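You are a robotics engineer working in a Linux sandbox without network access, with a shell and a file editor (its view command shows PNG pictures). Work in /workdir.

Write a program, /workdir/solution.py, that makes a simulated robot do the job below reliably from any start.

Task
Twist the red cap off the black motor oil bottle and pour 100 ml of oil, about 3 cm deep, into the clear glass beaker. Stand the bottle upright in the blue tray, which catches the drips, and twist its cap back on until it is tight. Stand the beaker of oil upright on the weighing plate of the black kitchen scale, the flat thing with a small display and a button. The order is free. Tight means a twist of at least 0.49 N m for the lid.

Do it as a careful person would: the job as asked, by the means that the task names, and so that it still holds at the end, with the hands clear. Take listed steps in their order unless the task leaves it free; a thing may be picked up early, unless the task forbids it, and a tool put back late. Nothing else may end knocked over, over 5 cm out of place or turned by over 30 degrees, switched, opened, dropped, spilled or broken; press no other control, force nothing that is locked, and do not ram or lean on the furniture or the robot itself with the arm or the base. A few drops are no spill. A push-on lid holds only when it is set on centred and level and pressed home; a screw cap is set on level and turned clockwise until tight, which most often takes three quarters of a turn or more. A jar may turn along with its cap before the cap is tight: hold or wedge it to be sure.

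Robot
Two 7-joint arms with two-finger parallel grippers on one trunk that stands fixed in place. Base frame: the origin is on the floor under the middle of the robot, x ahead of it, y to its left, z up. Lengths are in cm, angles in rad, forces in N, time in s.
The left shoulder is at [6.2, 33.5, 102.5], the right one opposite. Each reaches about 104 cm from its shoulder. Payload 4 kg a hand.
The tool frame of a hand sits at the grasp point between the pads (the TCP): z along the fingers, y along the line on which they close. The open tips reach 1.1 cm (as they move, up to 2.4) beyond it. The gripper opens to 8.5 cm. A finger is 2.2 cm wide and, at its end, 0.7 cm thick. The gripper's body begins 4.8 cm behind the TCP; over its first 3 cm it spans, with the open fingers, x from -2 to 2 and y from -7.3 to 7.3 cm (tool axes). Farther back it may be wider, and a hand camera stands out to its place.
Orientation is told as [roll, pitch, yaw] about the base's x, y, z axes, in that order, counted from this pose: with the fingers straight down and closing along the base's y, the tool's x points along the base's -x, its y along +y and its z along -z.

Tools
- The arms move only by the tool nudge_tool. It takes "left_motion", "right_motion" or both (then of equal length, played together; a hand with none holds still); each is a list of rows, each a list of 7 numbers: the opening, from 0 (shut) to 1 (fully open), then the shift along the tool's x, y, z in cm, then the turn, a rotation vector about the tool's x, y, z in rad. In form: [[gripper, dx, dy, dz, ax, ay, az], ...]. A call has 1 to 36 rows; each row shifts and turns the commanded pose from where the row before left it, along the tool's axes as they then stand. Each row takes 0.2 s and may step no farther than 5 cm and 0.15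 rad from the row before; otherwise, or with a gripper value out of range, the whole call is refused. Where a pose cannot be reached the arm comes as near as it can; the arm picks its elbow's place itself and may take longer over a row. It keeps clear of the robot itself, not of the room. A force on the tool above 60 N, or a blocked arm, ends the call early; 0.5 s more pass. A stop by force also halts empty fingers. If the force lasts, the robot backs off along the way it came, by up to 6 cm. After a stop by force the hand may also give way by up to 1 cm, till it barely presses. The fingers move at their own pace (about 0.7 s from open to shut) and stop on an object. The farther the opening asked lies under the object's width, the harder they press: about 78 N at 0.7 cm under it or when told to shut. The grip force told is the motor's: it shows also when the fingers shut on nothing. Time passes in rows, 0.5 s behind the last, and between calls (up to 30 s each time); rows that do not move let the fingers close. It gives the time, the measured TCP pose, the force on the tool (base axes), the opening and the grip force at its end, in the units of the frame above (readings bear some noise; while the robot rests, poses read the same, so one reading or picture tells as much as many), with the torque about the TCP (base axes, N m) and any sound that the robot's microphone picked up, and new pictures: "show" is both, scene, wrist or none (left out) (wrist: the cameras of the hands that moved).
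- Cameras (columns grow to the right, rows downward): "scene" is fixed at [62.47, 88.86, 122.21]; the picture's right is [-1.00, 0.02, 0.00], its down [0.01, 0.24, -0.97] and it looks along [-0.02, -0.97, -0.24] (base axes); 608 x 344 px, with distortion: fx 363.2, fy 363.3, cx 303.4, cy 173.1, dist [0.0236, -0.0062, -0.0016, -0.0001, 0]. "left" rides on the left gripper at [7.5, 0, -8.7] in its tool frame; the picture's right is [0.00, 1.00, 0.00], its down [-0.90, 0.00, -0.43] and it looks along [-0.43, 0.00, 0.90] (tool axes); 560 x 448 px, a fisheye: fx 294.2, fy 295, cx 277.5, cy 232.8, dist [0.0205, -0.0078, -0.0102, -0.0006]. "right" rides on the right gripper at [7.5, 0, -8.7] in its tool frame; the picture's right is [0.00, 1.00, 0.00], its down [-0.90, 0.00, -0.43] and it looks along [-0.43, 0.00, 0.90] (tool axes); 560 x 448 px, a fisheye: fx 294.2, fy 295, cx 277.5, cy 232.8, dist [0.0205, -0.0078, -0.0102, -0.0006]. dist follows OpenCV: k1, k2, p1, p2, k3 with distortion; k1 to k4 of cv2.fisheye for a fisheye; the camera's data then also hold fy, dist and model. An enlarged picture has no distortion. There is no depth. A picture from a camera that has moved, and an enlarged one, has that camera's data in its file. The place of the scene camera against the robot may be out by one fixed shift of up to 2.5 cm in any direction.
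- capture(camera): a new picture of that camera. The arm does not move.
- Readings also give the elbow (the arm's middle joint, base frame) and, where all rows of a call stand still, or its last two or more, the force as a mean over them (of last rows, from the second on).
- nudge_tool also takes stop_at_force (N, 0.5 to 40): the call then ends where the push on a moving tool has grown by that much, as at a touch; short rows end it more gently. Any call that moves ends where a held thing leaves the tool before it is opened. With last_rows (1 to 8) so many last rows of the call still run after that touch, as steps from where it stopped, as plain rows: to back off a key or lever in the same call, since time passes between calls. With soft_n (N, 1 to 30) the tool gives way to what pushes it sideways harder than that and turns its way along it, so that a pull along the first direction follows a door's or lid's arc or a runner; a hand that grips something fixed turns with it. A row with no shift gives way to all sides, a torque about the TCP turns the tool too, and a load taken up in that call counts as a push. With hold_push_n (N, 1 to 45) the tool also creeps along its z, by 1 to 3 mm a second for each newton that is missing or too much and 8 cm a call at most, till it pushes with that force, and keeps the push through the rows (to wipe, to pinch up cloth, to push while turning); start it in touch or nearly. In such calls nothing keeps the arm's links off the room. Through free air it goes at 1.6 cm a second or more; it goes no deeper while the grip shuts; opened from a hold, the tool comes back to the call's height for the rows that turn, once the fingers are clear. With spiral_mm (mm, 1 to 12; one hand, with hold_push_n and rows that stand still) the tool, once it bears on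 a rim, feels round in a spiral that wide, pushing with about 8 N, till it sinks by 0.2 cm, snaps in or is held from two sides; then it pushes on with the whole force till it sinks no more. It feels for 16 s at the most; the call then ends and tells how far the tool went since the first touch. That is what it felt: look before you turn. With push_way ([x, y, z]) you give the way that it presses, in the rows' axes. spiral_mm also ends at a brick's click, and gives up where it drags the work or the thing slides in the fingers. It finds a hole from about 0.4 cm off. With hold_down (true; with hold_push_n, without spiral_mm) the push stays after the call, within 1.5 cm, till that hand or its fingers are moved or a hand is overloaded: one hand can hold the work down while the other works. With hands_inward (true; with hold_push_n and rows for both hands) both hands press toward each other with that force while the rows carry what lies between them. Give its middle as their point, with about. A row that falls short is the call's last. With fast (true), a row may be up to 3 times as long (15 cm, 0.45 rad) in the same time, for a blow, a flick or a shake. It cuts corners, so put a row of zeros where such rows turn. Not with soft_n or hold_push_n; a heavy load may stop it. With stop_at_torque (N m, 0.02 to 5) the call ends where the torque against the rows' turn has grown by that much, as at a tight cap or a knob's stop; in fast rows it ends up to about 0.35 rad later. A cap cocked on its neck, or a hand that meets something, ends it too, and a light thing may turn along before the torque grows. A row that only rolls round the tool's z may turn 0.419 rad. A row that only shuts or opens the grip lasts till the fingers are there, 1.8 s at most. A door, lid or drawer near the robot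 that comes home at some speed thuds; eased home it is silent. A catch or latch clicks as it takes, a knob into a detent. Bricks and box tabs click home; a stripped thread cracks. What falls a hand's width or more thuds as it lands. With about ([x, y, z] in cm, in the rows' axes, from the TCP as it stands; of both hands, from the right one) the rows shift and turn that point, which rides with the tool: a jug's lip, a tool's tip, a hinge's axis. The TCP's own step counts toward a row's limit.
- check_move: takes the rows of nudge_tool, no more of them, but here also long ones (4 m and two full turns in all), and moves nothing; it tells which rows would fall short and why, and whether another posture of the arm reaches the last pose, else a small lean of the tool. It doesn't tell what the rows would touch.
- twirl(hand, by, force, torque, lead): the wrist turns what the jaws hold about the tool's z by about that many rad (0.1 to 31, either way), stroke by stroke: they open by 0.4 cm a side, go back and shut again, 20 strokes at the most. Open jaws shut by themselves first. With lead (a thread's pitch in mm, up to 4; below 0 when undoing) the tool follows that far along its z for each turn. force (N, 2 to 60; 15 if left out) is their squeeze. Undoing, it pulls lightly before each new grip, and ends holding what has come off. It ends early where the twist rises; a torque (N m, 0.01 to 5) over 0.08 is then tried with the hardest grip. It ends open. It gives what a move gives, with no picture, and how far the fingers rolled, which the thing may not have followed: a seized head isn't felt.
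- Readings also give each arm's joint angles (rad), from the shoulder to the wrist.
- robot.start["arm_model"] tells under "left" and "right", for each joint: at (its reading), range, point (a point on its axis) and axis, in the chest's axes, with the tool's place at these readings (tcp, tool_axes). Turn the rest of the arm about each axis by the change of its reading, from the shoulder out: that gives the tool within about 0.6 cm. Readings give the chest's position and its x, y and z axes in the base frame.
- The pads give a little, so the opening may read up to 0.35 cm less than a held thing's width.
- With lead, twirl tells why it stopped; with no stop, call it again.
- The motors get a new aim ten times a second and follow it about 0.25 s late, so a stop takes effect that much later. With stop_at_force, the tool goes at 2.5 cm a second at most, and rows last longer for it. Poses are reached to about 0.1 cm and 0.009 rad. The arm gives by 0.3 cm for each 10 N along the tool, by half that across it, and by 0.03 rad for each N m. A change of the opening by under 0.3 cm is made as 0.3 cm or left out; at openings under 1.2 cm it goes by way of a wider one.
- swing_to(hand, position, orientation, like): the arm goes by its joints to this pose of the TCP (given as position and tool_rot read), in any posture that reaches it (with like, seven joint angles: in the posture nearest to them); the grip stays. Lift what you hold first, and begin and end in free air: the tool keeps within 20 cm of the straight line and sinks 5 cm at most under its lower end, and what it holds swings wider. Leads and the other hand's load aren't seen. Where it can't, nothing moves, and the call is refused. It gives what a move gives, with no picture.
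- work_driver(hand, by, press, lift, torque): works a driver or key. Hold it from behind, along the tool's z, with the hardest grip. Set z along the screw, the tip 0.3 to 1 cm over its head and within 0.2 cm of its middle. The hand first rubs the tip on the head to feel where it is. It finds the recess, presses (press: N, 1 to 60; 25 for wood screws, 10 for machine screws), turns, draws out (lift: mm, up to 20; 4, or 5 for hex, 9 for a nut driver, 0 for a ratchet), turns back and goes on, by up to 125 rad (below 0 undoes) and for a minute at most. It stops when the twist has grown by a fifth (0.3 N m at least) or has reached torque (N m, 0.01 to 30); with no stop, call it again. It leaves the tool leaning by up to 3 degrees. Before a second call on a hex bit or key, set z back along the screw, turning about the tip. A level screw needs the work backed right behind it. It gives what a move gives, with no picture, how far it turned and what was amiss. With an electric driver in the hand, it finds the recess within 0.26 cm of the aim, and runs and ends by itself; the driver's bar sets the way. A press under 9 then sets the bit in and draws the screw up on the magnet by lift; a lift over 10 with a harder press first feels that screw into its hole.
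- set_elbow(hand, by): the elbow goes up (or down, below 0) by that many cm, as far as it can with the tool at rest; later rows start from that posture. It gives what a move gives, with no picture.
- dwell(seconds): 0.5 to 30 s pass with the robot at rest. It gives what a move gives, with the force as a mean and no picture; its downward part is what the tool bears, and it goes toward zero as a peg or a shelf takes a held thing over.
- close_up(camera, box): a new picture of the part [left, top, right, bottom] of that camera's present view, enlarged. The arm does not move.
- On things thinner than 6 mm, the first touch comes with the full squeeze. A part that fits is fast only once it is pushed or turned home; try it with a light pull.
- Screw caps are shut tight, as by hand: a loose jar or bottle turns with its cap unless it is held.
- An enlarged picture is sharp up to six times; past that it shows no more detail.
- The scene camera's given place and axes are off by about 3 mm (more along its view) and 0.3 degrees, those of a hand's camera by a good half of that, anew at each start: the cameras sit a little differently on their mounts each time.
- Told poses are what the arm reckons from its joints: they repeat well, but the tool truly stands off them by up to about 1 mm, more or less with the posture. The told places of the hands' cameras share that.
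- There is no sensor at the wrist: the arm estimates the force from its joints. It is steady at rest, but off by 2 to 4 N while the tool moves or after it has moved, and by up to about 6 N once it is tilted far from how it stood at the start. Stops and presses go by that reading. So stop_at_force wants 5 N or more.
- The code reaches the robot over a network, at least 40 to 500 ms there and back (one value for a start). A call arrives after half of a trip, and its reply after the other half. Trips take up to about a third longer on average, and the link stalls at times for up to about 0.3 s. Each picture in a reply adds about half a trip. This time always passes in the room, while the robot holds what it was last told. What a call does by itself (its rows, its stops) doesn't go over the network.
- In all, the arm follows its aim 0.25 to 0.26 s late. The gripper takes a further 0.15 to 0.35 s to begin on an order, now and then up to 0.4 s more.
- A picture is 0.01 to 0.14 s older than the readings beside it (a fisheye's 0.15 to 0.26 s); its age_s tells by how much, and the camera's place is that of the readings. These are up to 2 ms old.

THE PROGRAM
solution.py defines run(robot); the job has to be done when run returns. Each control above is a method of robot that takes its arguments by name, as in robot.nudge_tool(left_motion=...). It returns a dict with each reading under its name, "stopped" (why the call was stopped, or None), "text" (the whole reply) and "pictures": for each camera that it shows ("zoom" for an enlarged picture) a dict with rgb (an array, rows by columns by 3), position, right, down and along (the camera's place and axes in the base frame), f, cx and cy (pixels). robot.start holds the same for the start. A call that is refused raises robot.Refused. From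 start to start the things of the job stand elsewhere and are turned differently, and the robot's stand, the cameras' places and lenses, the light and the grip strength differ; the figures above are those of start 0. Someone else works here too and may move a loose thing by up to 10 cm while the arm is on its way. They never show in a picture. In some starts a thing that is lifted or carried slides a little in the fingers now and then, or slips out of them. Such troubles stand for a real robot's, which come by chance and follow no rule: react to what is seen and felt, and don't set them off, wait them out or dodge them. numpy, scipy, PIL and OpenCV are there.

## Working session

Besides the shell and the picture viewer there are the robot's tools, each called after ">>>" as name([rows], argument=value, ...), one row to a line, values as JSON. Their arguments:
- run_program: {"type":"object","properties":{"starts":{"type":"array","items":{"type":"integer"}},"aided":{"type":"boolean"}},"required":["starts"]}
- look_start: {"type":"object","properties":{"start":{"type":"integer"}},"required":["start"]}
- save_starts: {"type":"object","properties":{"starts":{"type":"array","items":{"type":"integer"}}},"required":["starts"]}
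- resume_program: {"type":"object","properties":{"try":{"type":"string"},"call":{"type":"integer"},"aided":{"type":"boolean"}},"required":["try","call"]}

Start 0 reads:
time: 0.0
left_position: [33.63, 16.83, 121.41]
left_tool_rot: [0.002, 0.0, -0.003]
left_wrist_force: [0.0, 0.0, 0.0]
left_torque: [0.0, 0.0, 0.0]
left_width: 8.52
left_gripper_force: 0.2
left_joint angles: [0.358, 0.044, -0.18, 1.278, 0.009, 1.824, 2.611]
left_elbow: [7.8, 32.91, 144.5]
right_position: [35.61, -12.31, 120.47]
right_tool_rot: [0.0, 0.0, -0.002]
right_wrist_force: [0.0, 0.0, 0.0]
right_torque: [0.0, 0.0, 0.0]
right_width: 8.52
right_gripper_force: 0.0
right_joint angles: [0.56, 0.134, -0.058, 1.206, 0.007, 1.803, 2.525]
right_elbow: [11.01, -30.5, 144.19]
chest position: [-0.0, 0.0, 102.46]
chest axes: [[1.0, -0.0002, 0.0], [0.0002, 1.0, 0.0], [0.0, 0.0, 1.0]]
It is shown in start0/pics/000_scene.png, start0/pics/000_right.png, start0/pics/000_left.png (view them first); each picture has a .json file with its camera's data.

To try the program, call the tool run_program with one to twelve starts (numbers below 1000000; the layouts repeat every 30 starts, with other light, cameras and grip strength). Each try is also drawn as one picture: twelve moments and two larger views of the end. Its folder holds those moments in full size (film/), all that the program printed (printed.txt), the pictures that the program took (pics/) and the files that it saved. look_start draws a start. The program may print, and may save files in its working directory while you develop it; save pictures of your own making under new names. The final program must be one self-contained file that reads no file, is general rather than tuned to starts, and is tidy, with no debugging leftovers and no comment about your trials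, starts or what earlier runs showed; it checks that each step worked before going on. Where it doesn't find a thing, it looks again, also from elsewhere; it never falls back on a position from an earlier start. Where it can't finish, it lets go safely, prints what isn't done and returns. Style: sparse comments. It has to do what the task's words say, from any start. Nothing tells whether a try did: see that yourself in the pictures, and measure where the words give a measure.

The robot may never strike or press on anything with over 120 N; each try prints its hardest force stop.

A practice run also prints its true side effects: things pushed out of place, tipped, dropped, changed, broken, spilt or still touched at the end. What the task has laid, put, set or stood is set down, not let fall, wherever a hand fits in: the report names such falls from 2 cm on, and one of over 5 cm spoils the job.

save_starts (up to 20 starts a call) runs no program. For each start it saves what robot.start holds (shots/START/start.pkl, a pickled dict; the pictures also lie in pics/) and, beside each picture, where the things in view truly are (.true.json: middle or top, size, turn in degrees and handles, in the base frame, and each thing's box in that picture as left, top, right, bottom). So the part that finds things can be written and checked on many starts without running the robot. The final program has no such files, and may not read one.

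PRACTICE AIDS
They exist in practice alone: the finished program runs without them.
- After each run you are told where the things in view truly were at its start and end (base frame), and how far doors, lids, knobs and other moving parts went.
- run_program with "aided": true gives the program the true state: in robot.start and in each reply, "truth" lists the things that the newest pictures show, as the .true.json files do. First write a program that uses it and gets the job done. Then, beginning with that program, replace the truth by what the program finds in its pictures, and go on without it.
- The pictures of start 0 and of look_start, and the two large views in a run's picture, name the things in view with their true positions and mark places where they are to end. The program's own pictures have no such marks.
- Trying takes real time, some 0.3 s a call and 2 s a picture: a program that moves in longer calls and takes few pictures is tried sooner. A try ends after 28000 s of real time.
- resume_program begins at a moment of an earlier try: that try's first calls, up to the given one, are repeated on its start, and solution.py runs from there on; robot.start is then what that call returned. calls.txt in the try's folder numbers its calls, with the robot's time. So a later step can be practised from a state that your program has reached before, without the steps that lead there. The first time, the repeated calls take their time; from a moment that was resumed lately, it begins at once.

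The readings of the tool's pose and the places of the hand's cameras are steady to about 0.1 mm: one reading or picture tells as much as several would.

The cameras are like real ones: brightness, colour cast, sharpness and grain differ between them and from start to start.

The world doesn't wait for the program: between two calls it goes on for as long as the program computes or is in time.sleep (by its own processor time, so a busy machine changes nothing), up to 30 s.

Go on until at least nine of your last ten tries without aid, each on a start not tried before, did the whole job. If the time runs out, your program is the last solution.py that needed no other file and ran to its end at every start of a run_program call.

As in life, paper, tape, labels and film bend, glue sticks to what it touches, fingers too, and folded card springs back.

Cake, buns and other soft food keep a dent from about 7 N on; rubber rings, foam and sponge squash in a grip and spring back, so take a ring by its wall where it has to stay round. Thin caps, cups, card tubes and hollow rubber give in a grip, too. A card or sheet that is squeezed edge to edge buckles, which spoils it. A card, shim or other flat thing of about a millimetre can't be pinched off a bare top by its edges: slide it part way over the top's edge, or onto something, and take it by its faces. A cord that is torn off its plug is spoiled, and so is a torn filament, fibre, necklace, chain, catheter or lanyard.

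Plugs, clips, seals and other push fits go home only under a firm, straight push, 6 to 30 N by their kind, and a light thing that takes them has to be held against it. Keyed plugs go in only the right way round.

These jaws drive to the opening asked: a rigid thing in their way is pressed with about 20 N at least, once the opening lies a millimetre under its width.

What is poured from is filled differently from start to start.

```bash
cd /workdir; ls -laR . | head -50; cat start0/pics/*.json; nproc; free -g; python3 -c "import numpy, scipy, cv2, PIL; print(numpy.__version__, scipy.__version__, cv2.__version__, PIL.__version__)"; python3 --version
```

```text
.:
total 16
drwxr-xr-x  4 agent agent 4096 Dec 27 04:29 .
drwxr-xr-x 22 root  root  4096 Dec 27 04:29 ..
drwxr-xr-x  2 agent agent 4096 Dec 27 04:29 pics
drwxr-xr-x  3 agent agent 4096 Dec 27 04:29 start0

./pics:
total 8
drwxr-xr-x 2 agent agent 4096 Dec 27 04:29 .
drwxr-xr-x 4 agent agent 4096 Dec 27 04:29 ..

./start0:
total 12
drwxr-xr-x 3 agent agent 4096 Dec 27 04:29 .
drwxr-xr-x 4 agent agent 4096 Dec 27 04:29 ..
drwxr-xr-x 2 agent agent 4096 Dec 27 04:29 pics

./start0/pics:
total 900
drwxr-xr-x 2 agent agent   4096 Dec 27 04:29 .
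drwxr-xr-x 3 agent agent   4096 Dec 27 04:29 ..
-rw-r--r-- 1 agent agent    269 Jan  1  1970 000_left.json
-rw-r--r-- 1 agent agent 305663 Jan  1  1970 000_left.png
-rw-r--r-- 1 agent agent    269 Jan  1  1970 000_right.json
-rw-r--r-- 1 agent agent 286490 Jan  1  1970 000_right.png
-rw-r--r-- 1 agent agent    276 Jan  1  1970 000_scene.json
-rw-r--r-- 1 agent agent 303599 Jan  1  1970 000_scene.png
{"position": [26.17, 16.95, 130.11], "right": [0.0022, 1.0, 0.0015], "down": [0.903, -0.0027, 0.4296], "along": [0.4296, 0.0004, -0.903], "f": 294.2, "cx": 277.5, "cy": 232.8, "fy": 295.0, "dist": [0.0205, -0.0078, -0.0102, -0.0006], "model": "fisheye", "age_s": 0.206}{"position": [28.18, -12.19, 129.16], "right": [0.0005, 1.0, 0.0004], "down": [0.903, -0.0006, 0.4295], "along": [0.4295, 0.0001, -0.903], "f": 294.2, "cx": 277.5, "cy": 232.8, "fy": 295.0, "dist": [0.0205, -0.0078, -0.0102, -0.0006], "model": "fisheye", "age_s": 0.22}{"position": [62.47, 88.86, 122.21], "right": [-0.9998, 0.0211, 0.0], "down": [0.0052, 0.2442, -0.9697], "along": [-0.0205, -0.9695, -0.2442], "f": 363.2, "cx": 303.4, "cy": 173.1, "fy": 363.3, "dist": [0.0236, -0.0062, -0.0016, -0.0001, 0], "model": "radial", "age_s": 0.115}2
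               total        used        free      shared  buff/cache   available
Mem:               3           0           3           0           0           3
Swap:              0           0           0
2.3.5 1.16.1 4.12.0 12.3.0
Python 3.13.15
```

View /workdir/start0/pics/000_scene.png

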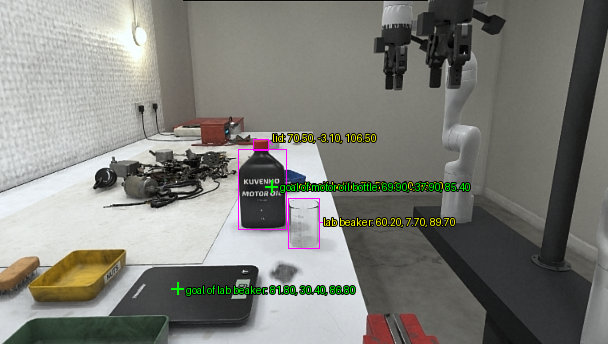

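View /workdir/start0/pics/000_right.png

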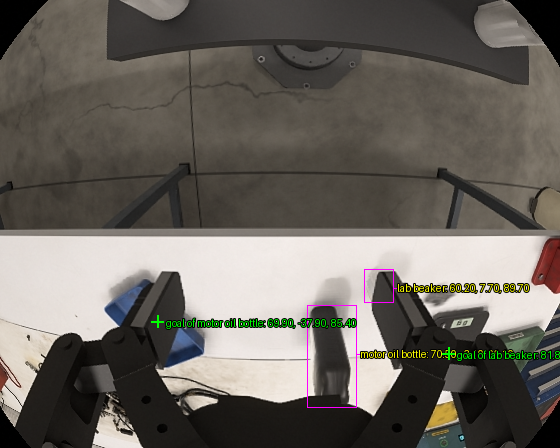

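View /workdir/start0/pics/000_left.png

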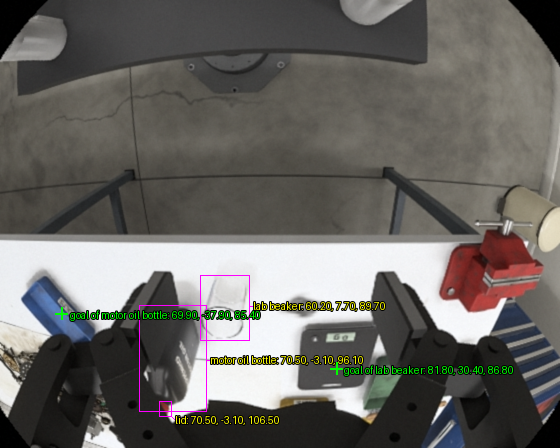

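>>> save_starts(starts=[0,1,2,3,4,5,6,7,8,9,10,11,12,13,14,15,16,17,18,19])

```text
shots/0: start.pkl, pics/000_scene.true.json, pics/000_right.true.json, pics/000_left.true.json
shots/1: start.pkl, pics/000_scene.true.json, pics/000_right.true.json, pics/000_left.true.json
shots/2: start.pkl, pics/000_scene.true.json, pics/000_right.true.json, pics/000_left.true.json
shots/3: start.pkl, pics/000_scene.true.json, pics/000_right.true.json, pics/000_left.true.json
shots/4: start.pkl, pics/000_scene.true.json, pics/000_right.true.json, pics/000_left.true.json
shots/5: start.pkl, pics/000_scene.true.json, pics/000_right.true.json, pics/000_left.true.json
shots/6: start.pkl, pics/000_scene.true.json, pics/000_right.true.json, pics/000_left.true.json
shots/7: start.pkl, pics/000_scene.true.json, pics/000_right.true.json, pics/000_left.true.json
shots/8: start.pkl, pics/000_scene.true.json, pics/000_right.true.json, pics/000_left.true.json
shots/9: start.pkl, pics/000_scene.true.json, pics/000_right.true.json, pics/000_left.true.json
shots/10: start.pkl, pics/000_scene.true.json, pics/000_right.true.json, pics/000_left.true.json
shots/11: start.pkl, pics/000_scene.true.json, pics/000_right.true.json, pics/000_left.true.json
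shots/12: start.pkl, pics/000_scene.true.json, pics/000_right.true.json, pics/000_left.true.json
shots/13: start.pkl, pics/000_scene.true.json, pics/000_right.true.json, pics/000_left.true.json
shots/14: start.pkl, pics/000_scene.true.json, pics/000_right.true.json, pics/000_left.true.json
shots/15: start.pkl, pics/000_scene.true.json, pics/000_right.true.json, pics/000_left.true.json
shots/16: start.pkl, pics/000_scene.true.json, pics/000_right.true.json, pics/000_left.true.json
shots/17: start.pkl, pics/000_scene.true.json, pics/000_right.true.json, pics/000_left.true.json
shots/18: start.pkl, pics/000_scene.true.json, pics/000_right.true.json, pics/000_left.true.json
shots/19: start.pkl, pics/000_scene.true.json, pics/000_right.true.json, pics/000_left.true.json
```

```bash
cd /workdir; ls -R shots/0; cat shots/0/pics/*.true.json; python3 -c "
import pickle
s=pickle.load(open('shots/0/start.pkl','rb'))
def show(d,ind=0):
    for k,v in d.items():
        if isinstance(v,dict): print(' '*ind,k); show(v,ind+2)
        elif hasattr(v,'shape') and v.size>20: print(' '*ind,k,v.shape,v.dtype)
        else: print(' '*ind,k,repr(v))
show(s)
"
```

```text
shots/0:
pics
start.pkl

shots/0/pics:
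000_left.json
000_left.png
000_left.true.json
000_right.json
000_right.png
000_right.true.json
000_scene.json
000_scene.png
000_scene.true.json
{"time_s": 0.0, "things": [{"name": "motor oil bottle", "centre": [70.5, -3.1, 96.1], "size": [11.7, 5.8, 22.3], "yaw": -178.0, "tilt": 0, "foot_top_z": [85.0, 107.3], "box": [139, 305, 206, 411]}, {"name": "lab beaker", "centre": [60.2, 7.7, 89.7], "size": [7.5, 7.1, 9.5], "yaw": 157.0, "tilt": 0, "foot_top_z": [85.0, 94.5], "box": [200, 275, 249, 340]}, {"name": "bolt tray", "top": [69.9, -37.9, 85.4], "size": [17.6, 10.6], "yaw": -149.0}, {"name": "kitchen scale pan", "top": [81.8, 30.4, 86.8], "size": [14.6, 14.0], "yaw": -90.0}, {"name": "lid", "centre": [70.5, -3.1, 106.5], "size": [4.0, 4.0, 2.2], "yaw": -178.0, "tilt": 0, "foot_top_z": [105.4, 107.6], "box": [159, 401, 171, 416]}]}{"time_s": 0.0, "things": [{"name": "motor oil bottle", "centre": [70.5, -3.1, 96.1], "size": [11.7, 5.8, 22.3], "yaw": -178.0, "tilt": 0, "foot_top_z": [85.0, 107.3], "box": [307, 305, 356, 407]}, {"name": "lab beaker", "centre": [60.2, 7.7, 89.7], "size": [7.5, 7.1, 9.5], "yaw": 157.0, "tilt": 0, "foot_top_z": [85.0, 94.5], "box": [364, 269, 393, 302]}, {"name": "bolt tray", "top": [69.9, -37.9, 85.4], "size": [17.6, 10.6], "yaw": -149.0}, {"name": "kitchen scale pan", "top": [81.8, 30.4, 86.8], "size": [14.6, 14.0], "yaw": -90.0}, {"name": "lid", "centre": [70.5, -3.1, 106.5], "size": [4.0, 4.0, 2.2], "yaw": -178.0, "tilt": 0, "foot_top_z": [105.4, 107.6]}]}{"time_s": 0.0, "things": [{"name": "motor oil bottle", "centre": [70.5, -3.1, 96.1], "size": [11.7, 5.8, 22.3], "yaw": -178.0, "tilt": 0, "foot_top_z": [85.0, 107.3], "box": [238, 149, 286, 229]}, {"name": "lab beaker", "centre": [60.2, 7.7, 89.7], "size": [7.5, 7.1, 9.5], "yaw": 157.0, "tilt":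 0, "foot_top_z": [85.0, 94.5], "box": [288, 198, 319, 248]}, {"name": "bolt tray", "top": [69.9, -37.9, 85.4], "size": [17.6, 10.6], "yaw": -149.0}, {"name": "kitchen scale pan", "top": [81.8, 30.4, 86.8], "size": [14.6, 14.0], "yaw": -90.0}, {"name": "lid", "centre": [70.5, -3.1, 106.5], "size": [4.0, 4.0, 2.2], "yaw": -178.0, "tilt": 0, "foot_top_z": [105.4, 107.6], "box": [253, 139, 268, 150]}]} stopped None
 text 'time: 0.0\nleft_position: [33.63, 16.83, 121.41]\nleft_tool_rot: [0.002, 0.0, -0.003]\nleft_wrist_force: [0.0, 0.0, 0.0]\nleft_torque: [0.0, 0.0, 0.0]\nleft_width: 8.52\nleft_gripper_force: 0.2\nleft_joint angles: [0.358, 0.044, -0.18, 1.278, 0.009, 1.824, 2.611]\nleft_elbow: [7.8, 32.91, 144.5]\nright_position: [35.61, -12.31, 120.47]\nright_tool_rot: [0.0, 0.0, -0.002]\nright_wrist_force: [0.0, 0.0, 0.0]\nright_torque: [0.0, 0.0, 0.0]\nright_width: 8.52\nright_gripper_force: 0.0\nright_joint angles: [0.56, 0.134, -0.058, 1.206, 0.007, 1.803, 2.525]\nright_elbow: [11.01, -30.5, 144.19]\nchest position: [-0.0, 0.0, 102.46]\nchest axes: [[1.0, -0.0002, 0.0], [0.0002, 1.0, 0.0], [0.0, 0.0, 1.0]]'
 time 0.0
 left_position [33.63, 16.83, 121.41]
 left_tool_rot [0.002, 0.0, -0.003]
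 left_wrist_force [0.0, 0.0, 0.0]
 left_torque [0.0, 0.0, 0.0]
 left_width 8.52
 left_gripper_force 0.2
 left_joint angles [0.358, 0.044, -0.18, 1.278, 0.009, 1.824, 2.611]
 left_elbow [7.8, 32.91, 144.5]
 right_position [35.61, -12.31, 120.47]
 right_tool_rot [0.0, 0.0, -0.002]
 right_wrist_force [0.0, 0.0, 0.0]
 right_torque [0.0, 0.0, 0.0]
 right_width 8.52
 right_gripper_force 0.0
 right_joint angles [0.56, 0.134, -0.058, 1.206, 0.007, 1.803, 2.525]
 right_elbow [11.01, -30.5, 144.19]
 chest position [-0.0, 0.0, 102.46]
 chest axes [[1.0, -0.0002, 0.0], [0.0002, 1.0, 0.0], [0.0, 0.0, 1.0]]
 pictures
   scene
     position array([ 62.47,  88.86, 122.21])
     right array([-0.9998,  0.0211,  0.    ])
     down array([ 0.0052,  0.2442, -0.9697])
     along array([-0.0205, -0.9695, -0.2442])
     f 363.2
     cx 303.4
     cy 173.1
     fy 363.3
     dist array([ 0.0236, -0.0062, -0.0016, -0.0001,  0.    ])
     model 'radial'
     age_s 0.115
     rgb (344, 608, 3) uint8
   right
     position array([ 28.18, -12.19, 129.16])
     right array([5.e-04, 1.e+00, 4.e-04])
     down array([ 9.030e-01, -6.000e-04,  4.295e-01])
     along array([ 4.295e-01,  1.000e-04, -9.030e-01])
     f 294.2
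     cx 277.5
     cy 232.8
     fy 295.0
     dist array([ 0.0205, -0.0078, -0.0102, -0.0006])
     model 'fisheye'
     age_s 0.22
     rgb (448, 560, 3) uint8
   left
     position array([ 26.17,  16.95, 130.11])
     right array([0.0022, 1.    , 0.0015])
     down array([ 0.903 , -0.0027,  0.4296])
     along array([ 4.296e-01,  4.000e-04, -9.030e-01])
     f 294.2
     cx 277.5
     cy 232.8
     fy 295.0
     dist array([ 0.0205, -0.0078, -0.0102, -0.0006])
     model 'fisheye'
     age_s 0.206
     rgb (448, 560, 3) uint8
 arm_model
   left
     at [0.35727, 0.04276, -0.17959, 1.27706, 0.00855, 1.82335, 2.61031]
     range [[-3.05433, 3.05433], [-2.19911, 2.19911], [-3.05433, 3.05433], [0.03491, 2.53073], [-3.05433, 3.05433], [-2.04204, 2.04204], [-3.05433, 3.05433]]
     point [[6.0, 33.0, -12.84], [6.19, 33.5, 0.0], [7.25, 33.79, 21.02], [7.77, 32.92, 42.04], [24.82, 22.09, 47.24], [33.64, 16.85, 49.87], [33.62, 16.85, 33.13]]
     axis [[0.0, 0.0, -1.0], [0.3496, 0.9369, 0.0], [0.0401, -0.015, 0.9991], [0.5112, 0.8595, -0.0076], [0.8334, -0.4934, 0.249], [0.5093, 0.8606, 0.0007], [-0.0005, 0.0011, -1.0]]
     slides [False, False, False, False, False, False, False]
     tcp [33.61, 16.87, 18.92]
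     tool_axes [[-1.0, 0.003, 0.0005], [0.003, 1.0, 0.0011], [-0.0005, 0.0011, -1.0]]
   right
     at [0.5599, 0.13387, -0.0569, 1.20567, 0.00733, 1.80258, 2.52584]
     range [[-3.05433, 3.05433], [-2.19911, 2.19911], [-3.05433, 3.05433], [0.03491, 2.53073], [-3.05433, 3.05433], [-2.04204, 2.04204], [-3.05433, 3.05433]]
     point [[6.0, -33.0, -12.84], [6.29, -33.46, 0.0], [9.0, -32.5, 20.85], [11.02, -30.49, 41.7], [27.22, -18.27, 46.49], [35.64, -12.31, 48.92], [35.62, -12.3, 32.17]]
     axis [[0.0, 0.0, 1.0], [-0.5311, 0.8473, 0.0], [-0.1132, -0.0709, -0.991], [-0.578, 0.816, 0.0076], [-0.7953, -0.5612, -0.2292], [-0.5766, 0.817, 0.0004], [0.0006, -0.0001, 1.0]]
     slides [False, False, False, False, False, False, False]
     tcp [35.61, -12.3, 17.97]
     tool_axes [[-1.0, 0.0011, 0.0006], [0.0011, 1.0, 0.0001], [-0.0006, 0.0001, -1.0]]
```

```bash
cd /workdir; mkdir -p dev; cat > dev/summ.py <<'E'
import json,glob,pickle,sys
import numpy as np
from PIL import Image
ids=sorted(int(p.split('/')[1]) for p in glob.glob('shots/*'))
for i in ids:
    th={}
    for c in ('scene','left','right'):
        for t in json.load(open(f'shots/{i}/pics/000_{c}.true.json'))['things']:
            th[t['name']]=t
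    s=pickle.load(open(f'shots/{i}/start.pkl','rb'))
    print(i,'cam',s['pictures']['scene']['position'],s['pictures']['scene']['along'],'L',s['left_position'],'R',s['right_position'], s['chest position'])
    for n,t in th.items():
        print('    ',n,t.get('centre',t.get('top')),t['size'],t['yaw'],t.get('foot_top_z'))
for k in range(0,len(ids),10):
  for c,(w,h),nc in (('scene',(608,344),3),):
    sub=ids[k:k+10]
    im=Image.new('RGB',(w*nc,h*((len(sub)+nc-1)//nc)))
    for j,i in enumerate(sub):
        s=pickle.load(open(f'shots/{i}/start.pkl','rb'))
        im.paste(Image.fromarray(s['pictures'][c]['rgb']),((j%nc)*w,(j//nc)*h))
    im.save(f'dev/m_{c}_{k}.png')
E
python3 dev/summ.py
```

```text
0 cam [ 62.47  88.86 122.21] [-0.0205 -0.9695 -0.2442] L [33.63, 16.83, 121.41] R [35.61, -12.31, 120.47] [-0.0, 0.0, 102.46]
     motor oil bottle [70.5, -3.1, 96.1] [11.7, 5.8, 22.3] -178.0 [85.0, 107.3]
     lab beaker [60.2, 7.7, 89.7] [7.5, 7.1, 9.5] 157.0 [85.0, 94.5]
     bolt tray [69.9, -37.9, 85.4] [17.6, 10.6] -149.0 None
     kitchen scale pan [81.8, 30.4, 86.8] [14.6, 14.0] -90.0 None
     lid [70.5, -3.1, 106.5] [4.0, 4.0, 2.2] -178.0 [105.4, 107.6]
1 cam [ 84.36  75.37 145.26] [-0.3432 -0.7889 -0.5098] L [33.97, 16.24, 121.37] R [33.5, -17.01, 118.39] [0.01, -0.01, 102.48]
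     motor oil bottle [56.6, -5.6, 96.1] [11.7, 5.8, 22.3] -144.0 [85.0, 107.3]
     lab beaker [57.8, 10.3, 89.7] [7.5, 7.1, 9.5] 26.0 [85.0, 94.5]
     bolt tray [63.3, -41.2, 85.2] [17.6, 10.6] 61.0 None
     kitchen scale pan [69.8, 29.0, 86.8] [14.6, 14.0] -90.0 None
     lid [56.6, -5.6, 106.5] [4.0, 4.0, 2.2] -144.0 [105.4, 107.6]Traceback (most recent call last):
  File "/workdir/dev/summ.py", line 13, in <module>
    print('    ',n,t.get('centre',t.get('top')),t['size'],t['yaw'],t.get('foot_top_z'))
                                                ~^^^^^^^^
KeyError: 'size'
```

```bash
cd /workdir; sed -i "s/print('    ',n,t.get.*/print('    ',{k:v for k,v in t.items() if k not in ('box','tilt')})/" dev/summ.py; python3 dev/summ.py
```

```text
0 cam [ 62.47  88.86 122.21] [-0.0205 -0.9695 -0.2442] L [33.63, 16.83, 121.41] R [35.61, -12.31, 120.47] [-0.0, 0.0, 102.46]
     {'name': 'motor oil bottle', 'centre': [70.5, -3.1, 96.1], 'size': [11.7, 5.8, 22.3], 'yaw': -178.0, 'foot_top_z': [85.0, 107.3]}
     {'name': 'lab beaker', 'centre': [60.2, 7.7, 89.7], 'size': [7.5, 7.1, 9.5], 'yaw': 157.0, 'foot_top_z': [85.0, 94.5]}
     {'name': 'bolt tray', 'top': [69.9, -37.9, 85.4], 'size': [17.6, 10.6], 'yaw': -149.0}
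     {'name': 'kitchen scale pan', 'top': [81.8, 30.4, 86.8], 'size': [14.6, 14.0], 'yaw': -90.0}
     {'name': 'lid', 'centre': [70.5, -3.1, 106.5], 'size': [4.0, 4.0, 2.2], 'yaw': -178.0, 'foot_top_z': [105.4, 107.6]}
1 cam [ 84.36  75.37 145.26] [-0.3432 -0.7889 -0.5098] L [33.97, 16.24, 121.37] R [33.5, -17.01, 118.39] [0.01, -0.01, 102.48]
     {'name': 'motor oil bottle', 'centre': [56.6, -5.6, 96.1], 'size': [11.7, 5.8, 22.3], 'yaw': -144.0, 'foot_top_z': [85.0, 107.3]}
     {'name': 'lab beaker', 'centre': [57.8, 10.3, 89.7], 'size': [7.5, 7.1, 9.5], 'yaw': 26.0, 'foot_top_z': [85.0, 94.5]}
     {'name': 'bolt tray', 'top': [63.3, -41.2, 85.2], 'size': [17.6, 10.6], 'yaw': 61.0}
     {'name': 'kitchen scale pan', 'top': [69.8, 29.0, 86.8], 'size': [14.6, 14.0], 'yaw': -90.0}
     {'name': 'lid', 'centre': [56.6, -5.6, 106.5], 'size': [4.0, 4.0, 2.2], 'yaw': -144.0, 'foot_top_z': [105.4, 107.6]}
     {'name': 'kitchen scale tare button', 'centre': [59.4, 23.5, 86.9], 'handles': [[59.4, 23.5, 87.1]], 'moves': 'slides', 'axis': [0.0, 0.0, -1.0], 'now': -0.0, 'shut_open': [0.0, 0.2]}
2 cam [144.32  81.84 132.86] [-0.7238 -0.6527 -0.2236] L [39.79, 23.08, 118.38] R [35.53, -12.36, 120.84] [-0.02, -0.01, 102.47]
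     {'name': 'motor oil bottle', 'centre': [51.6, -7.0, 96.1], 'size': [11.7, 5.8, 22.3], 'yaw': 130.0, 'foot_top_z': [85.0, 107.3]}
     {'name': 'lab beaker', 'centre': [57.7, 13.3, 89.7], 'size': [7.5, 7.1, 9.5], 'yaw': 2.0, 'foot_top_z': [85.0, 94.5]}
     {'name': 'bolt tray', 'top': [65.0, -22.8, 85.2], 'size': [17.6, 10.6], 'yaw': 170.0}
     {'name': 'kitchen scale pan', 'top': [62.6, 29.0, 86.8], 'size': [14.6, 14.0], 'yaw': -90.0}
     {'name': 'lid', 'centre': [51.6, -7.0, 106.5], 'size': [4.0, 4.0, 2.2], 'yaw': 130.0, 'foot_top_z': [105.4, 107.6]}
     {'name': 'kitchen scale tare button', 'centre': [52.2, 23.5, 86.9], 'handles': [[52.2, 23.5, 87.1]], 'moves': 'slides', 'axis': [0.0, 0.0, -1.0], 'now': -0.0, 'shut_open': [0.0, 0.2]}
     {'name': 'kitchen scale', 'centre': [60.8, 29.0, 85.9], 'size': [17.0, 22.0, 1.8], 'yaw': -90.0, 'foot_top_z': [85.0, 86.8]}
     {'name': 'vice jaw', 'centre': [46.5, 55.0, 92.0], 'moves': 'slides', 'axis': [-1.0, 0.0, 0.0], 'now': 0.0, 'shut_open': [0.0, 8.0]}
     {'name': 'vice screw bar', 'centre': [39.0, 55.0, 89.6], 'handles': [[38.8, 55.0, 89.6]], 'moves': 'turns', 'axis': [-1.0, 0.0, 0.0], 'pivot': [40.6, 55.0, 89.6], 'now': 0.0, 'shut_open': [0.0, 200.0]}
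3 cam [139.98  -6.58 133.15] [-0.9455 -0.009  -0.3255] L [36.09, 10.63, 118.36] R [32.29, -19.27, 124.83] [0.0, -0.0, 102.49]
     {'name': 'motor oil bottle', 'centre': [66.2, -14.5, 96.1], 'size': [11.7, 5.8, 22.3], 'yaw': 14.0, 'foot_top_z': [85.0, 107.3]}
     {'name': 'lab beaker', 'centre': [69.4, -1.6, 89.7], 'size': [7.5, 7.1, 9.5], 'yaw': 108.0, 'foot_top_z': [85.0, 94.5]}
     {'name': 'bolt tray', 'top': [54.0, -37.0, 85.2], 'size': [17.6, 10.6], 'yaw': -44.0}
     {'name': 'kitchen scale pan', 'top': [72.1, 24.0, 86.8], 'size': [14.6, 14.0], 'yaw': -90.0}
     {'name': 'lid', 'centre': [66.2, -14.5, 106.5], 'size': [4.0, 4.0, 2.2], 'yaw': 14.0, 'foot_top_z': [105.4, 107.6]}
     {'name': 'kitchen scale tare button', 'centre': [61.7, 18.5, 86.9], 'handles': [[61.7, 18.5, 87.1]], 'moves': 'slides', 'axis': [0.0, 0.0, -1.0], 'now': -0.0, 'shut_open': [0.0, 0.2]}
4 cam [ 92.56  72.39 135.6 ] [-0.4228 -0.8039 -0.4183] L [36.38, 9.53, 118.41] R [32.76, -18.41, 120.99] [-0.01, 0.01, 102.48]
     {'name': 'motor oil bottle', 'centre': [54.4, -14.0, 96.1], 'size': [11.7, 5.8, 22.3], 'yaw': 92.0, 'foot_top_z': [85.0, 107.3]}
     {'name': 'lab beaker', 'centre': [70.0, 6.5, 89.7], 'size': [7.5, 7.1, 9.5], 'yaw': 120.0, 'foot_top_z': [85.0, 94.5]}
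     {'name': 'bolt tray', 'top': [54.1, -31.7, 85.2], 'size': [17.6, 10.6], 'yaw': 12.0}
     {'name': 'kitchen scale pan', 'top': [76.8, 26.9, 86.8], 'size': [14.6, 14.0], 'yaw': -90.0}
     {'name': 'lid', 'centre': [54.4, -14.0, 106.5], 'size': [4.0, 4.0, 2.2], 'yaw': 92.0, 'foot_top_z': [105.4, 107.6]}
     {'name': 'blue bolt tray', 'centre': [54.1, -31.7, 87.0], 'size': [20.0, 13.0, 4.0], 'yaw': 12.0, 'foot_top_z': [85.0, 89.0]}
5 cam [113.87  50.02 138.39] [-0.7068 -0.5899 -0.3904] L [36.72, 8.25, 118.43] R [33.85, -16.49, 122.59] [0.0, -0.0, 102.48]
     {'name': 'motor oil bottle', 'centre': [51.6, -12.4, 96.1], 'size': [11.7, 5.8, 22.3], 'yaw': -129.0, 'foot_top_z': [85.0, 107.3]}
     {'name': 'lab beaker', 'centre': [52.9, 4.2, 89.7], 'size': [7.5, 7.1, 9.5], 'yaw': 9.0, 'foot_top_z': [85.0, 94.5]}
     {'name': 'bolt tray', 'top': [59.0, -37.4, 85.2], 'size': [17.6, 10.6], 'yaw': -165.0}
     {'name': 'kitchen scale pan', 'top': [60.4, 24.0, 86.8], 'size': [14.6, 14.0], 'yaw': -90.0}
     {'name': 'lid', 'centre': [51.6, -12.4, 106.5], 'size': [4.0, 4.0, 2.2], 'yaw': -129.0, 'foot_top_z': [105.4, 107.6]}
     {'name': 'kitchen scale tare button', 'centre': [50.0, 18.5, 86.9], 'handles': [[50.0, 18.5, 87.1]], 'moves': 'slides', 'axis': [0.0, 0.0, -1.0], 'now': -0.0, 'shut_open': [0.0, 0.2]}
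     {'name': 'kitchen scale', 'centre': [58.6, 24.0, 85.9], 'size': [17.0, 22.0, 1.8], 'yaw': -90.0, 'foot_top_z': [85.0, 86.8]}
6 cam [  5.28  73.99 124.25] [ 0.5914 -0.7701 -0.2392] L [35.1, 13.36, 118.41] R [34.48, -15.12, 118.38] [-0.01, -0.01, 102.48]
     {'name': 'motor oil bottle', 'centre': [74.9, -5.6, 96.1], 'size': [11.7, 5.8, 22.3], 'yaw': 49.0, 'foot_top_z': [85.0, 107.3]}
     {'name': 'lab beaker', 'centre': [71.0, 16.3, 89.7], 'size': [7.5, 7.1, 9.5], 'yaw': 121.0, 'foot_top_z': [85.0, 94.5]}
     {'name': 'bolt tray', 'top': [63.2, -29.3, 85.2], 'size': [17.6, 10.6], 'yaw': 68.0}
     {'name': 'kitchen scale pan', 'top': [67.1, 34.0, 86.8], 'size': [14.6, 14.0], 'yaw': -90.0}
     {'name': 'kitchen scale tare button', 'centre': [56.7, 28.5, 86.9], 'handles': [[56.7, 28.5, 87.1]], 'moves': 'slides', 'axis': [0.0, 0.0, -1.0], 'now': -0.0, 'shut_open': [0.0, 0.2]}
     {'name': 'lid', 'centre': [74.9, -5.6, 106.5], 'size': [4.0, 4.0, 2.2], 'yaw': 49.0, 'foot_top_z': [105.4, 107.6]}
7 cam [  9.06  70.33 135.21] [ 0.5735 -0.7485 -0.3328] L [32.56, 18.8, 122.92] R [34.49, -14.99, 118.45] [-0.02, 0.01, 102.51]
     {'name': 'motor oil bottle', 'centre': [68.9, -2.4, 96.1], 'size': [11.7, 5.8, 22.3], 'yaw': -85.0, 'foot_top_z': [85.0, 107.3]}
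     {'name': 'lab beaker', 'centre': [60.2, 12.6, 89.7], 'size': [7.5, 7.1, 9.5], 'yaw': -16.0, 'foot_top_z': [85.0, 94.5]}
     {'name': 'bolt tray', 'top': [67.0, -32.7, 85.2], 'size': [17.6, 10.6], 'yaw': 49.0}
     {'name': 'kitchen scale pan', 'top': [76.5, 29.0, 86.8], 'size': [14.6, 14.0], 'yaw': -90.0}
     {'name': 'lid', 'centre': [68.9, -2.4, 106.5], 'size': [4.0, 4.0, 2.2], 'yaw': -85.0, 'foot_top_z': [105.4, 107.6]}
8 cam [ 72.76 -96.81 143.84] [-0.3219  0.8274 -0.4602] L [33.81, 16.42, 118.4] R [31.72, -56.7, 118.42] [-0.01, 0.01, 102.47]
     {'name': 'motor oil bottle', 'centre': [55.1, -11.5, 96.1], 'size': [11.7, 5.8, 22.3], 'yaw': -77.0, 'foot_top_z': [85.0, 107.3]}
     {'name': 'lab beaker', 'centre': [58.4, 18.5, 89.7], 'size': [7.5, 7.1, 9.5], 'yaw': -92.0, 'foot_top_z': [85.0, 94.5]}
     {'name': 'bolt tray', 'top': [63.7, -32.2, 85.2], 'size': [17.6, 10.6], 'yaw': 87.0}
     {'name': 'kitchen scale pan', 'top': [72.0, 34.0, 86.8], 'size': [14.6, 14.0], 'yaw': -90.0}
     {'name': 'lid', 'centre': [55.1, -11.5, 106.5], 'size': [4.0, 4.0, 2.2], 'yaw': -77.0, 'foot_top_z': [105.4, 107.6]}
     {'name': 'kitchen scale tare button', 'centre': [61.6, 28.5, 86.9], 'handles': [[61.6, 28.5, 87.1]], 'moves': 'slides', 'axis': [0.0, 0.0, -1.0], 'now': -0.0, 'shut_open': [0.0, 0.2]}
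9 cam [113.75 -79.96 122.84] [-0.6402  0.7217 -0.2632] L [33.87, 16.38, 121.21] R [35.78, -11.77, 118.41] [0.01, 0.01, 102.49]
     {'name': 'motor oil bottle', 'centre': [56.9, -2.5, 96.1], 'size': [11.7, 5.8, 22.3], 'yaw': 92.0, 'foot_top_z': [85.0, 107.3]}
     {'name': 'lab beaker', 'centre': [65.5, 11.6, 89.7], 'size': [7.5, 7.1, 9.5], 'yaw': -46.0, 'foot_top_z': [85.0, 94.5]}
     {'name': 'bolt tray', 'top': [60.1, -40.7, 85.2], 'size': [17.6, 10.6], 'yaw': 135.0}
     {'name': 'kitchen scale pan', 'top': [73.1, 29.0, 86.8], 'size': [14.6, 14.0], 'yaw': -90.0}
     {'name': 'lid', 'centre': [56.9, -2.5, 106.5], 'size': [4.0, 4.0, 2.2], 'yaw': 92.0, 'foot_top_z': [105.4, 107.6]}
10 cam [123.56  34.45 141.83] [-0.8289 -0.3536 -0.4335] L [34.51, 14.89, 120.98] R [33.62, -16.88, 118.44] [0.02, -0.01, 102.48]
     {'name': 'motor oil bottle', 'centre': [59.3, -15.0, 96.1], 'size': [11.7, 5.8, 22.3], 'yaw': 114.0, 'foot_top_z': [85.0, 107.3]}
     {'name': 'lab beaker', 'centre': [61.8, 15.1, 89.7], 'size': [7.5, 7.1, 9.5], 'yaw': 120.0, 'foot_top_z': [85.0, 94.5]}
     {'name': 'bolt tray', 'top': [48.0, -34.8, 85.2], 'size': [17.6, 10.6], 'yaw': 74.0}
     {'name': 'kitchen scale pan', 'top': [59.0, 34.0, 86.8], 'size': [14.6, 14.0], 'yaw': -90.0}
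     {'name': 'lid', 'centre': [59.3, -15.0, 106.5], 'size': [4.0, 4.0, 2.2], 'yaw': 114.0, 'foot_top_z': [105.4, 107.6]}
     {'name': 'kitchen scale tare button', 'centre': [48.6, 28.5, 86.9], 'handles': [[48.6, 28.5, 87.1]], 'moves': 'slides', 'axis': [0.0, 0.0, -1.0], 'now': -0.0, 'shut_open': [0.0, 0.2]}
     {'name': 'blue bolt tray', 'centre': [48.0, -34.8, 87.0], 'size': [20.0, 13.0, 4.0], 'yaw': 74.0, 'foot_top_z': [85.0, 89.0]}
11 cam [128.22  34.37 147.16] [-0.7621 -0.4272 -0.4866] L [34.58, 14.83, 122.74] R [34.88, -14.26, 118.42] [0.01, -0.01, 102.47]
     {'name': 'motor oil bottle', 'centre': [50.4, -5.7, 96.1], 'size': [11.7, 5.8, 22.3], 'yaw': -96.0, 'foot_top_z': [85.0, 107.3]}
     {'name': 'lab beaker', 'centre': [48.9, 23.3, 89.7], 'size': [7.5, 7.1, 9.5], 'yaw': -93.0, 'foot_top_z': [85.0, 94.5]}
     {'name': 'bolt tray', 'top': [62.1, -41.8, 85.2], 'size': [17.6, 10.6], 'yaw': 150.0}
     {'name': 'kitchen scale pan', 'top': [67.5, 29.0, 86.8], 'size': [14.6, 14.0], 'yaw': -90.0}
     {'name': 'lid', 'centre': [50.4, -5.7, 106.5], 'size': [4.0, 4.0, 2.2], 'yaw': -96.0, 'foot_top_z': [105.4, 107.6]}
     {'name': 'kitchen scale tare button', 'centre': [57.1, 23.5, 86.9], 'handles': [[57.1, 23.5, 87.1]], 'moves': 'slides', 'axis': [0.0, 0.0, -1.0], 'now': -0.0, 'shut_open': [0.0, 0.2]}
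12 cam [106.93  60.9  142.74] [-0.5949 -0.6422 -0.4834] L [36.29, 9.96, 118.42] R [32.46, -18.97, 121.35] [-0.01, -0.01, 102.47]
     {'name': 'motor oil bottle', 'centre': [61.9, -14.1, 96.1], 'size': [11.7, 5.8, 22.3], 'yaw': -25.0, 'foot_top_z': [85.0, 107.3]}
     {'name': 'lab beaker', 'centre': [66.0, 11.6, 89.7], 'size': [7.5, 7.1, 9.5], 'yaw': 23.0, 'foot_top_z': [85.0, 94.5]}
     {'name': 'bolt tray', 'top': [53.7, -32.9, 85.2], 'size': [17.6, 10.6], 'yaw': -66.0}
     {'name': 'kitchen scale pan', 'top': [73.8, 29.0, 86.8], 'size': [14.6, 14.0], 'yaw': -90.0}
     {'name': 'lid', 'centre': [61.9, -14.1, 106.5], 'size': [4.0, 4.0, 2.2], 'yaw': -25.0, 'foot_top_z': [105.4, 107.6]}
     {'name': 'blue bolt tray', 'centre': [53.7, -32.9, 87.0], 'size': [20.0, 13.0, 4.0], 'yaw': -66.0, 'foot_top_z': [85.0, 89.0]}
     {'name': 'kitchen scale tare button', 'centre': [63.4, 23.5, 86.9], 'handles': [[63.4, 23.5, 87.1]], 'moves': 'slides', 'axis': [0.0, 0.0, -1.0], 'now': -0.0, 'shut_open': [0.0, 0.2]}
13 cam [  36.93 -100.79  122.42] [ 0.1926  0.9494 -0.2479] L [36.13, 10.29, 118.46] R [34.22, -15.63, 118.4] [-0.02, -0.01, 102.47]
     {'name': 'motor oil bottle', 'centre': [66.2, -12.6, 96.1], 'size': [11.7, 5.8, 22.3], 'yaw': -14.0, 'foot_top_z': [85.0, 107.3]}
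     {'name': 'lab beaker', 'centre': [65.4, 2.6, 89.7], 'size': [7.5, 7.1, 9.5], 'yaw': -92.0, 'foot_top_z': [85.0, 94.5]}
     {'name': 'bolt tray', 'top': [55.7, -43.1, 85.2], 'size': [17.6, 10.6], 'yaw': 144.0}
     {'name': 'kitchen scale pan', 'top': [64.6, 29.0, 86.8], 'size': [14.6, 14.0], 'yaw': -90.0}
     {'name': 'lid', 'centre': [66.2, -12.6, 106.5], 'size': [4.0, 4.0, 2.2], 'yaw': -14.0, 'foot_top_z': [105.4, 107.6]}
     {'name': 'kitchen scale tare button', 'centre': [54.2, 23.5, 86.9], 'handles': [[54.2, 23.5, 87.1]], 'moves': 'slides', 'axis': [0.0, 0.0, -1.0], 'now': -0.0, 'shut_open': [0.0, 0.2]}
14 cam [ 81.39 -91.9  143.52] [-0.3672  0.7838 -0.5008] L [36.85, 7.52, 118.41] R [38.08, -25.76, 118.41] [-0.01, -0.0, 102.49]
     {'name': 'motor oil bottle', 'centre': [66.0, -18.2, 96.1], 'size': [11.7, 5.8, 22.3], 'yaw': 175.0, 'foot_top_z': [85.0, 107.3]}
     {'name': 'lab beaker', 'centre': [48.5, 13.2, 89.7], 'size': [7.5, 7.1, 9.5], 'yaw': 27.0, 'foot_top_z': [85.0, 94.5]}
     {'name': 'bolt tray', 'top': [52.4, -45.5, 85.2], 'size': [17.6, 10.6], 'yaw': 91.0}
     {'name': 'kitchen scale pan', 'top': [71.8, 29.0, 86.8], 'size': [14.6, 14.0], 'yaw': -90.0}
     {'name': 'lid', 'centre': [66.0, -18.2, 106.5], 'size': [4.0, 4.0, 2.2], 'yaw': 174.0, 'foot_top_z': [105.4, 107.6]}
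     {'name': 'blue bolt tray', 'centre': [52.4, -45.5, 87.0], 'size': [20.0, 13.0, 4.0], 'yaw': 91.0, 'foot_top_z': [85.0, 89.0]}
     {'name': 'kitchen scale tare button', 'centre': [61.4, 23.5, 86.9], 'handles': [[61.4, 23.5, 87.1]], 'moves': 'slides', 'axis': [0.0, 0.0, -1.0], 'now': -0.0, 'shut_open': [0.0, 0.2]}
15 cam [124.72 -63.03 136.2 ] [-0.7284  0.5703 -0.3797] L [34.7, 14.67, 118.4] R [34.32, -15.41, 118.39] [0.01, 0.0, 102.48]
     {'name': 'motor oil bottle', 'centre': [62.9, -10.8, 96.1], 'size': [11.7, 5.8, 22.3], 'yaw': 101.0, 'foot_top_z': [85.0, 107.3]}
     {'name': 'lab beaker', 'centre': [63.3, 9.2, 89.7], 'size': [7.5, 7.1, 9.5], 'yaw': 70.0, 'foot_top_z': [85.0, 94.5]}
     {'name': 'bolt tray', 'top': [56.7, -40.3, 85.2], 'size': [17.6, 10.6], 'yaw': -83.0}
     {'name': 'kitchen scale pan', 'top': [76.8, 24.0, 86.8], 'size': [14.6, 14.0], 'yaw': -90.0}
     {'name': 'lid', 'centre': [62.9, -10.8, 106.5], 'size': [4.0, 4.0, 2.2], 'yaw': 101.0, 'foot_top_z': [105.4, 107.6]}
     {'name': 'kitchen scale tare button', 'centre': [66.4, 18.5, 86.9], 'handles': [[66.4, 18.5, 87.1]], 'moves': 'slides', 'axis': [0.0, 0.0, -1.0], 'now': -0.0, 'shut_open': [0.0, 0.2]}
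16 cam [138.04  28.67 128.35] [-0.894  -0.3556 -0.2725] L [35.92, 11.2, 118.4] R [34.33, -15.59, 118.43] [-0.01, 0.01, 102.49]
     {'name': 'motor oil bottle', 'centre': [68.7, -5.6, 96.1], 'size': [11.7, 5.8, 22.3], 'yaw': 112.0, 'foot_top_z': [85.0, 107.3]}
     {'name': 'lab beaker', 'centre': [65.1, 9.0, 89.7], 'size': [7.5, 7.1, 9.5], 'yaw': 146.0, 'foot_top_z': [85.0, 94.5]}
     {'name': 'bolt tray', 'top': [56.5, -40.9, 85.2], 'size': [17.6, 10.6], 'yaw': 138.0}
     {'name': 'kitchen scale pan', 'top': [69.1, 29.0, 86.8], 'size': [14.6, 14.0], 'yaw': -90.0}
     {'name': 'lid', 'centre': [68.7, -5.6, 106.5], 'size': [4.0, 4.0, 2.2], 'yaw': 112.0, 'foot_top_z': [105.4, 107.6]}
     {'name': 'kitchen scale tare button', 'centre': [58.7, 23.5, 86.9], 'handles': [[58.7, 23.5, 87.1]], 'moves': 'slides', 'axis': [0.0, 0.0, -1.0], 'now': -0.0, 'shut_open': [0.0, 0.2]}
17 cam [130.91  45.63 131.42] [-0.8205 -0.4622 -0.3366] L [34.73, 14.51, 121.6] R [36.17, -10.42, 118.39] [-0.02, 0.0, 102.48]
     {'name': 'motor oil bottle', 'centre': [56.4, 1.8, 96.1], 'size': [11.7, 5.8, 22.3], 'yaw': -20.0, 'foot_top_z': [85.0, 107.3]}
     {'name': 'lab beaker', 'centre': [62.7, 12.6, 89.7], 'size': [7.5, 7.1, 9.5], 'yaw': 8.0, 'foot_top_z': [85.0, 94.5]}
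     {'name': 'bolt tray', 'top': [53.5, -36.5, 85.2], 'size': [17.6, 10.6], 'yaw': 78.0}
     {'name': 'kitchen scale pan', 'top': [73.7, 34.0, 86.8], 'size': [14.6, 14.0], 'yaw': -90.0}
     {'name': 'lid', 'centre': [56.4, 1.8, 106.5], 'size': [4.0, 4.0, 2.2], 'yaw': -20.0, 'foot_top_z': [105.4, 107.6]}
18 cam [ 31.1  123.71 131.22] [ 0.188  -0.9585 -0.2144] L [34.39, 15.29, 120.62] R [36.06, -10.77, 118.43] [0.0, -0.01, 102.47]
     {'name': 'motor oil bottle', 'centre': [69.4, -1.5, 96.1], 'size': [11.7, 5.8, 22.3], 'yaw': -156.0, 'foot_top_z': [85.0, 107.3]}
     {'name': 'lab beaker', 'centre': [55.8, 14.3, 89.7], 'size': [7.5, 7.1, 9.5], 'yaw': 34.0, 'foot_top_z': [85.0, 94.5]}
     {'name': 'bolt tray', 'top': [58.6, -23.5, 85.2], 'size': [17.6, 10.6], 'yaw': 59.0}
     {'name': 'kitchen scale pan', 'top': [65.5, 34.0, 86.8], 'size': [14.6, 14.0], 'yaw': -90.0}
     {'name': 'lid', 'centre': [69.4, -1.5, 106.5], 'size': [4.0, 4.0, 2.2], 'yaw': -156.0, 'foot_top_z': [105.4, 107.6]}
     {'name': 'blue bolt tray', 'centre': [58.6, -23.5, 87.0], 'size': [20.0, 13.0, 4.0], 'yaw': 59.0, 'foot_top_z': [85.0, 89.0]}
     {'name': 'kitchen scale tare button', 'centre': [55.1, 28.5, 86.9], 'handles': [[55.1, 28.5, 87.1]], 'moves': 'slides', 'axis': [0.0, 0.0, -1.0], 'now': -0.0, 'shut_open': [0.0, 0.2]}
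19 cam [149.47 137.08 132.99] [-0.5311 -0.8281 -0.1796] L [33.02, 18.06, 118.39] R [35.28, -13.08, 118.39] [0.01, 0.01, 102.5]
     {'name': 'motor oil bottle', 'centre': [57.1, -0.7, 96.1], 'size': [11.7, 5.8, 22.3], 'yaw': -27.0, 'foot_top_z': [85.0, 107.3]}
     {'name': 'lab beaker', 'centre': [59.8, 16.7, 89.7], 'size': [7.5, 7.1, 9.5], 'yaw': 132.0, 'foot_top_z': [85.0, 94.5]}
     {'name': 'bolt tray', 'top': [68.8, -46.6, 85.2], 'size': [17.6, 10.6], 'yaw': 106.0}
     {'name': 'kitchen scale pan', 'top': [81.8, 31.1, 86.8], 'size': [14.6, 14.0], 'yaw': -90.0}
     {'name': 'lid', 'centre': [57.1, -0.7, 106.5], 'size': [4.0, 4.0, 2.2], 'yaw': -27.0, 'foot_top_z': [105.4, 107.6]}
```

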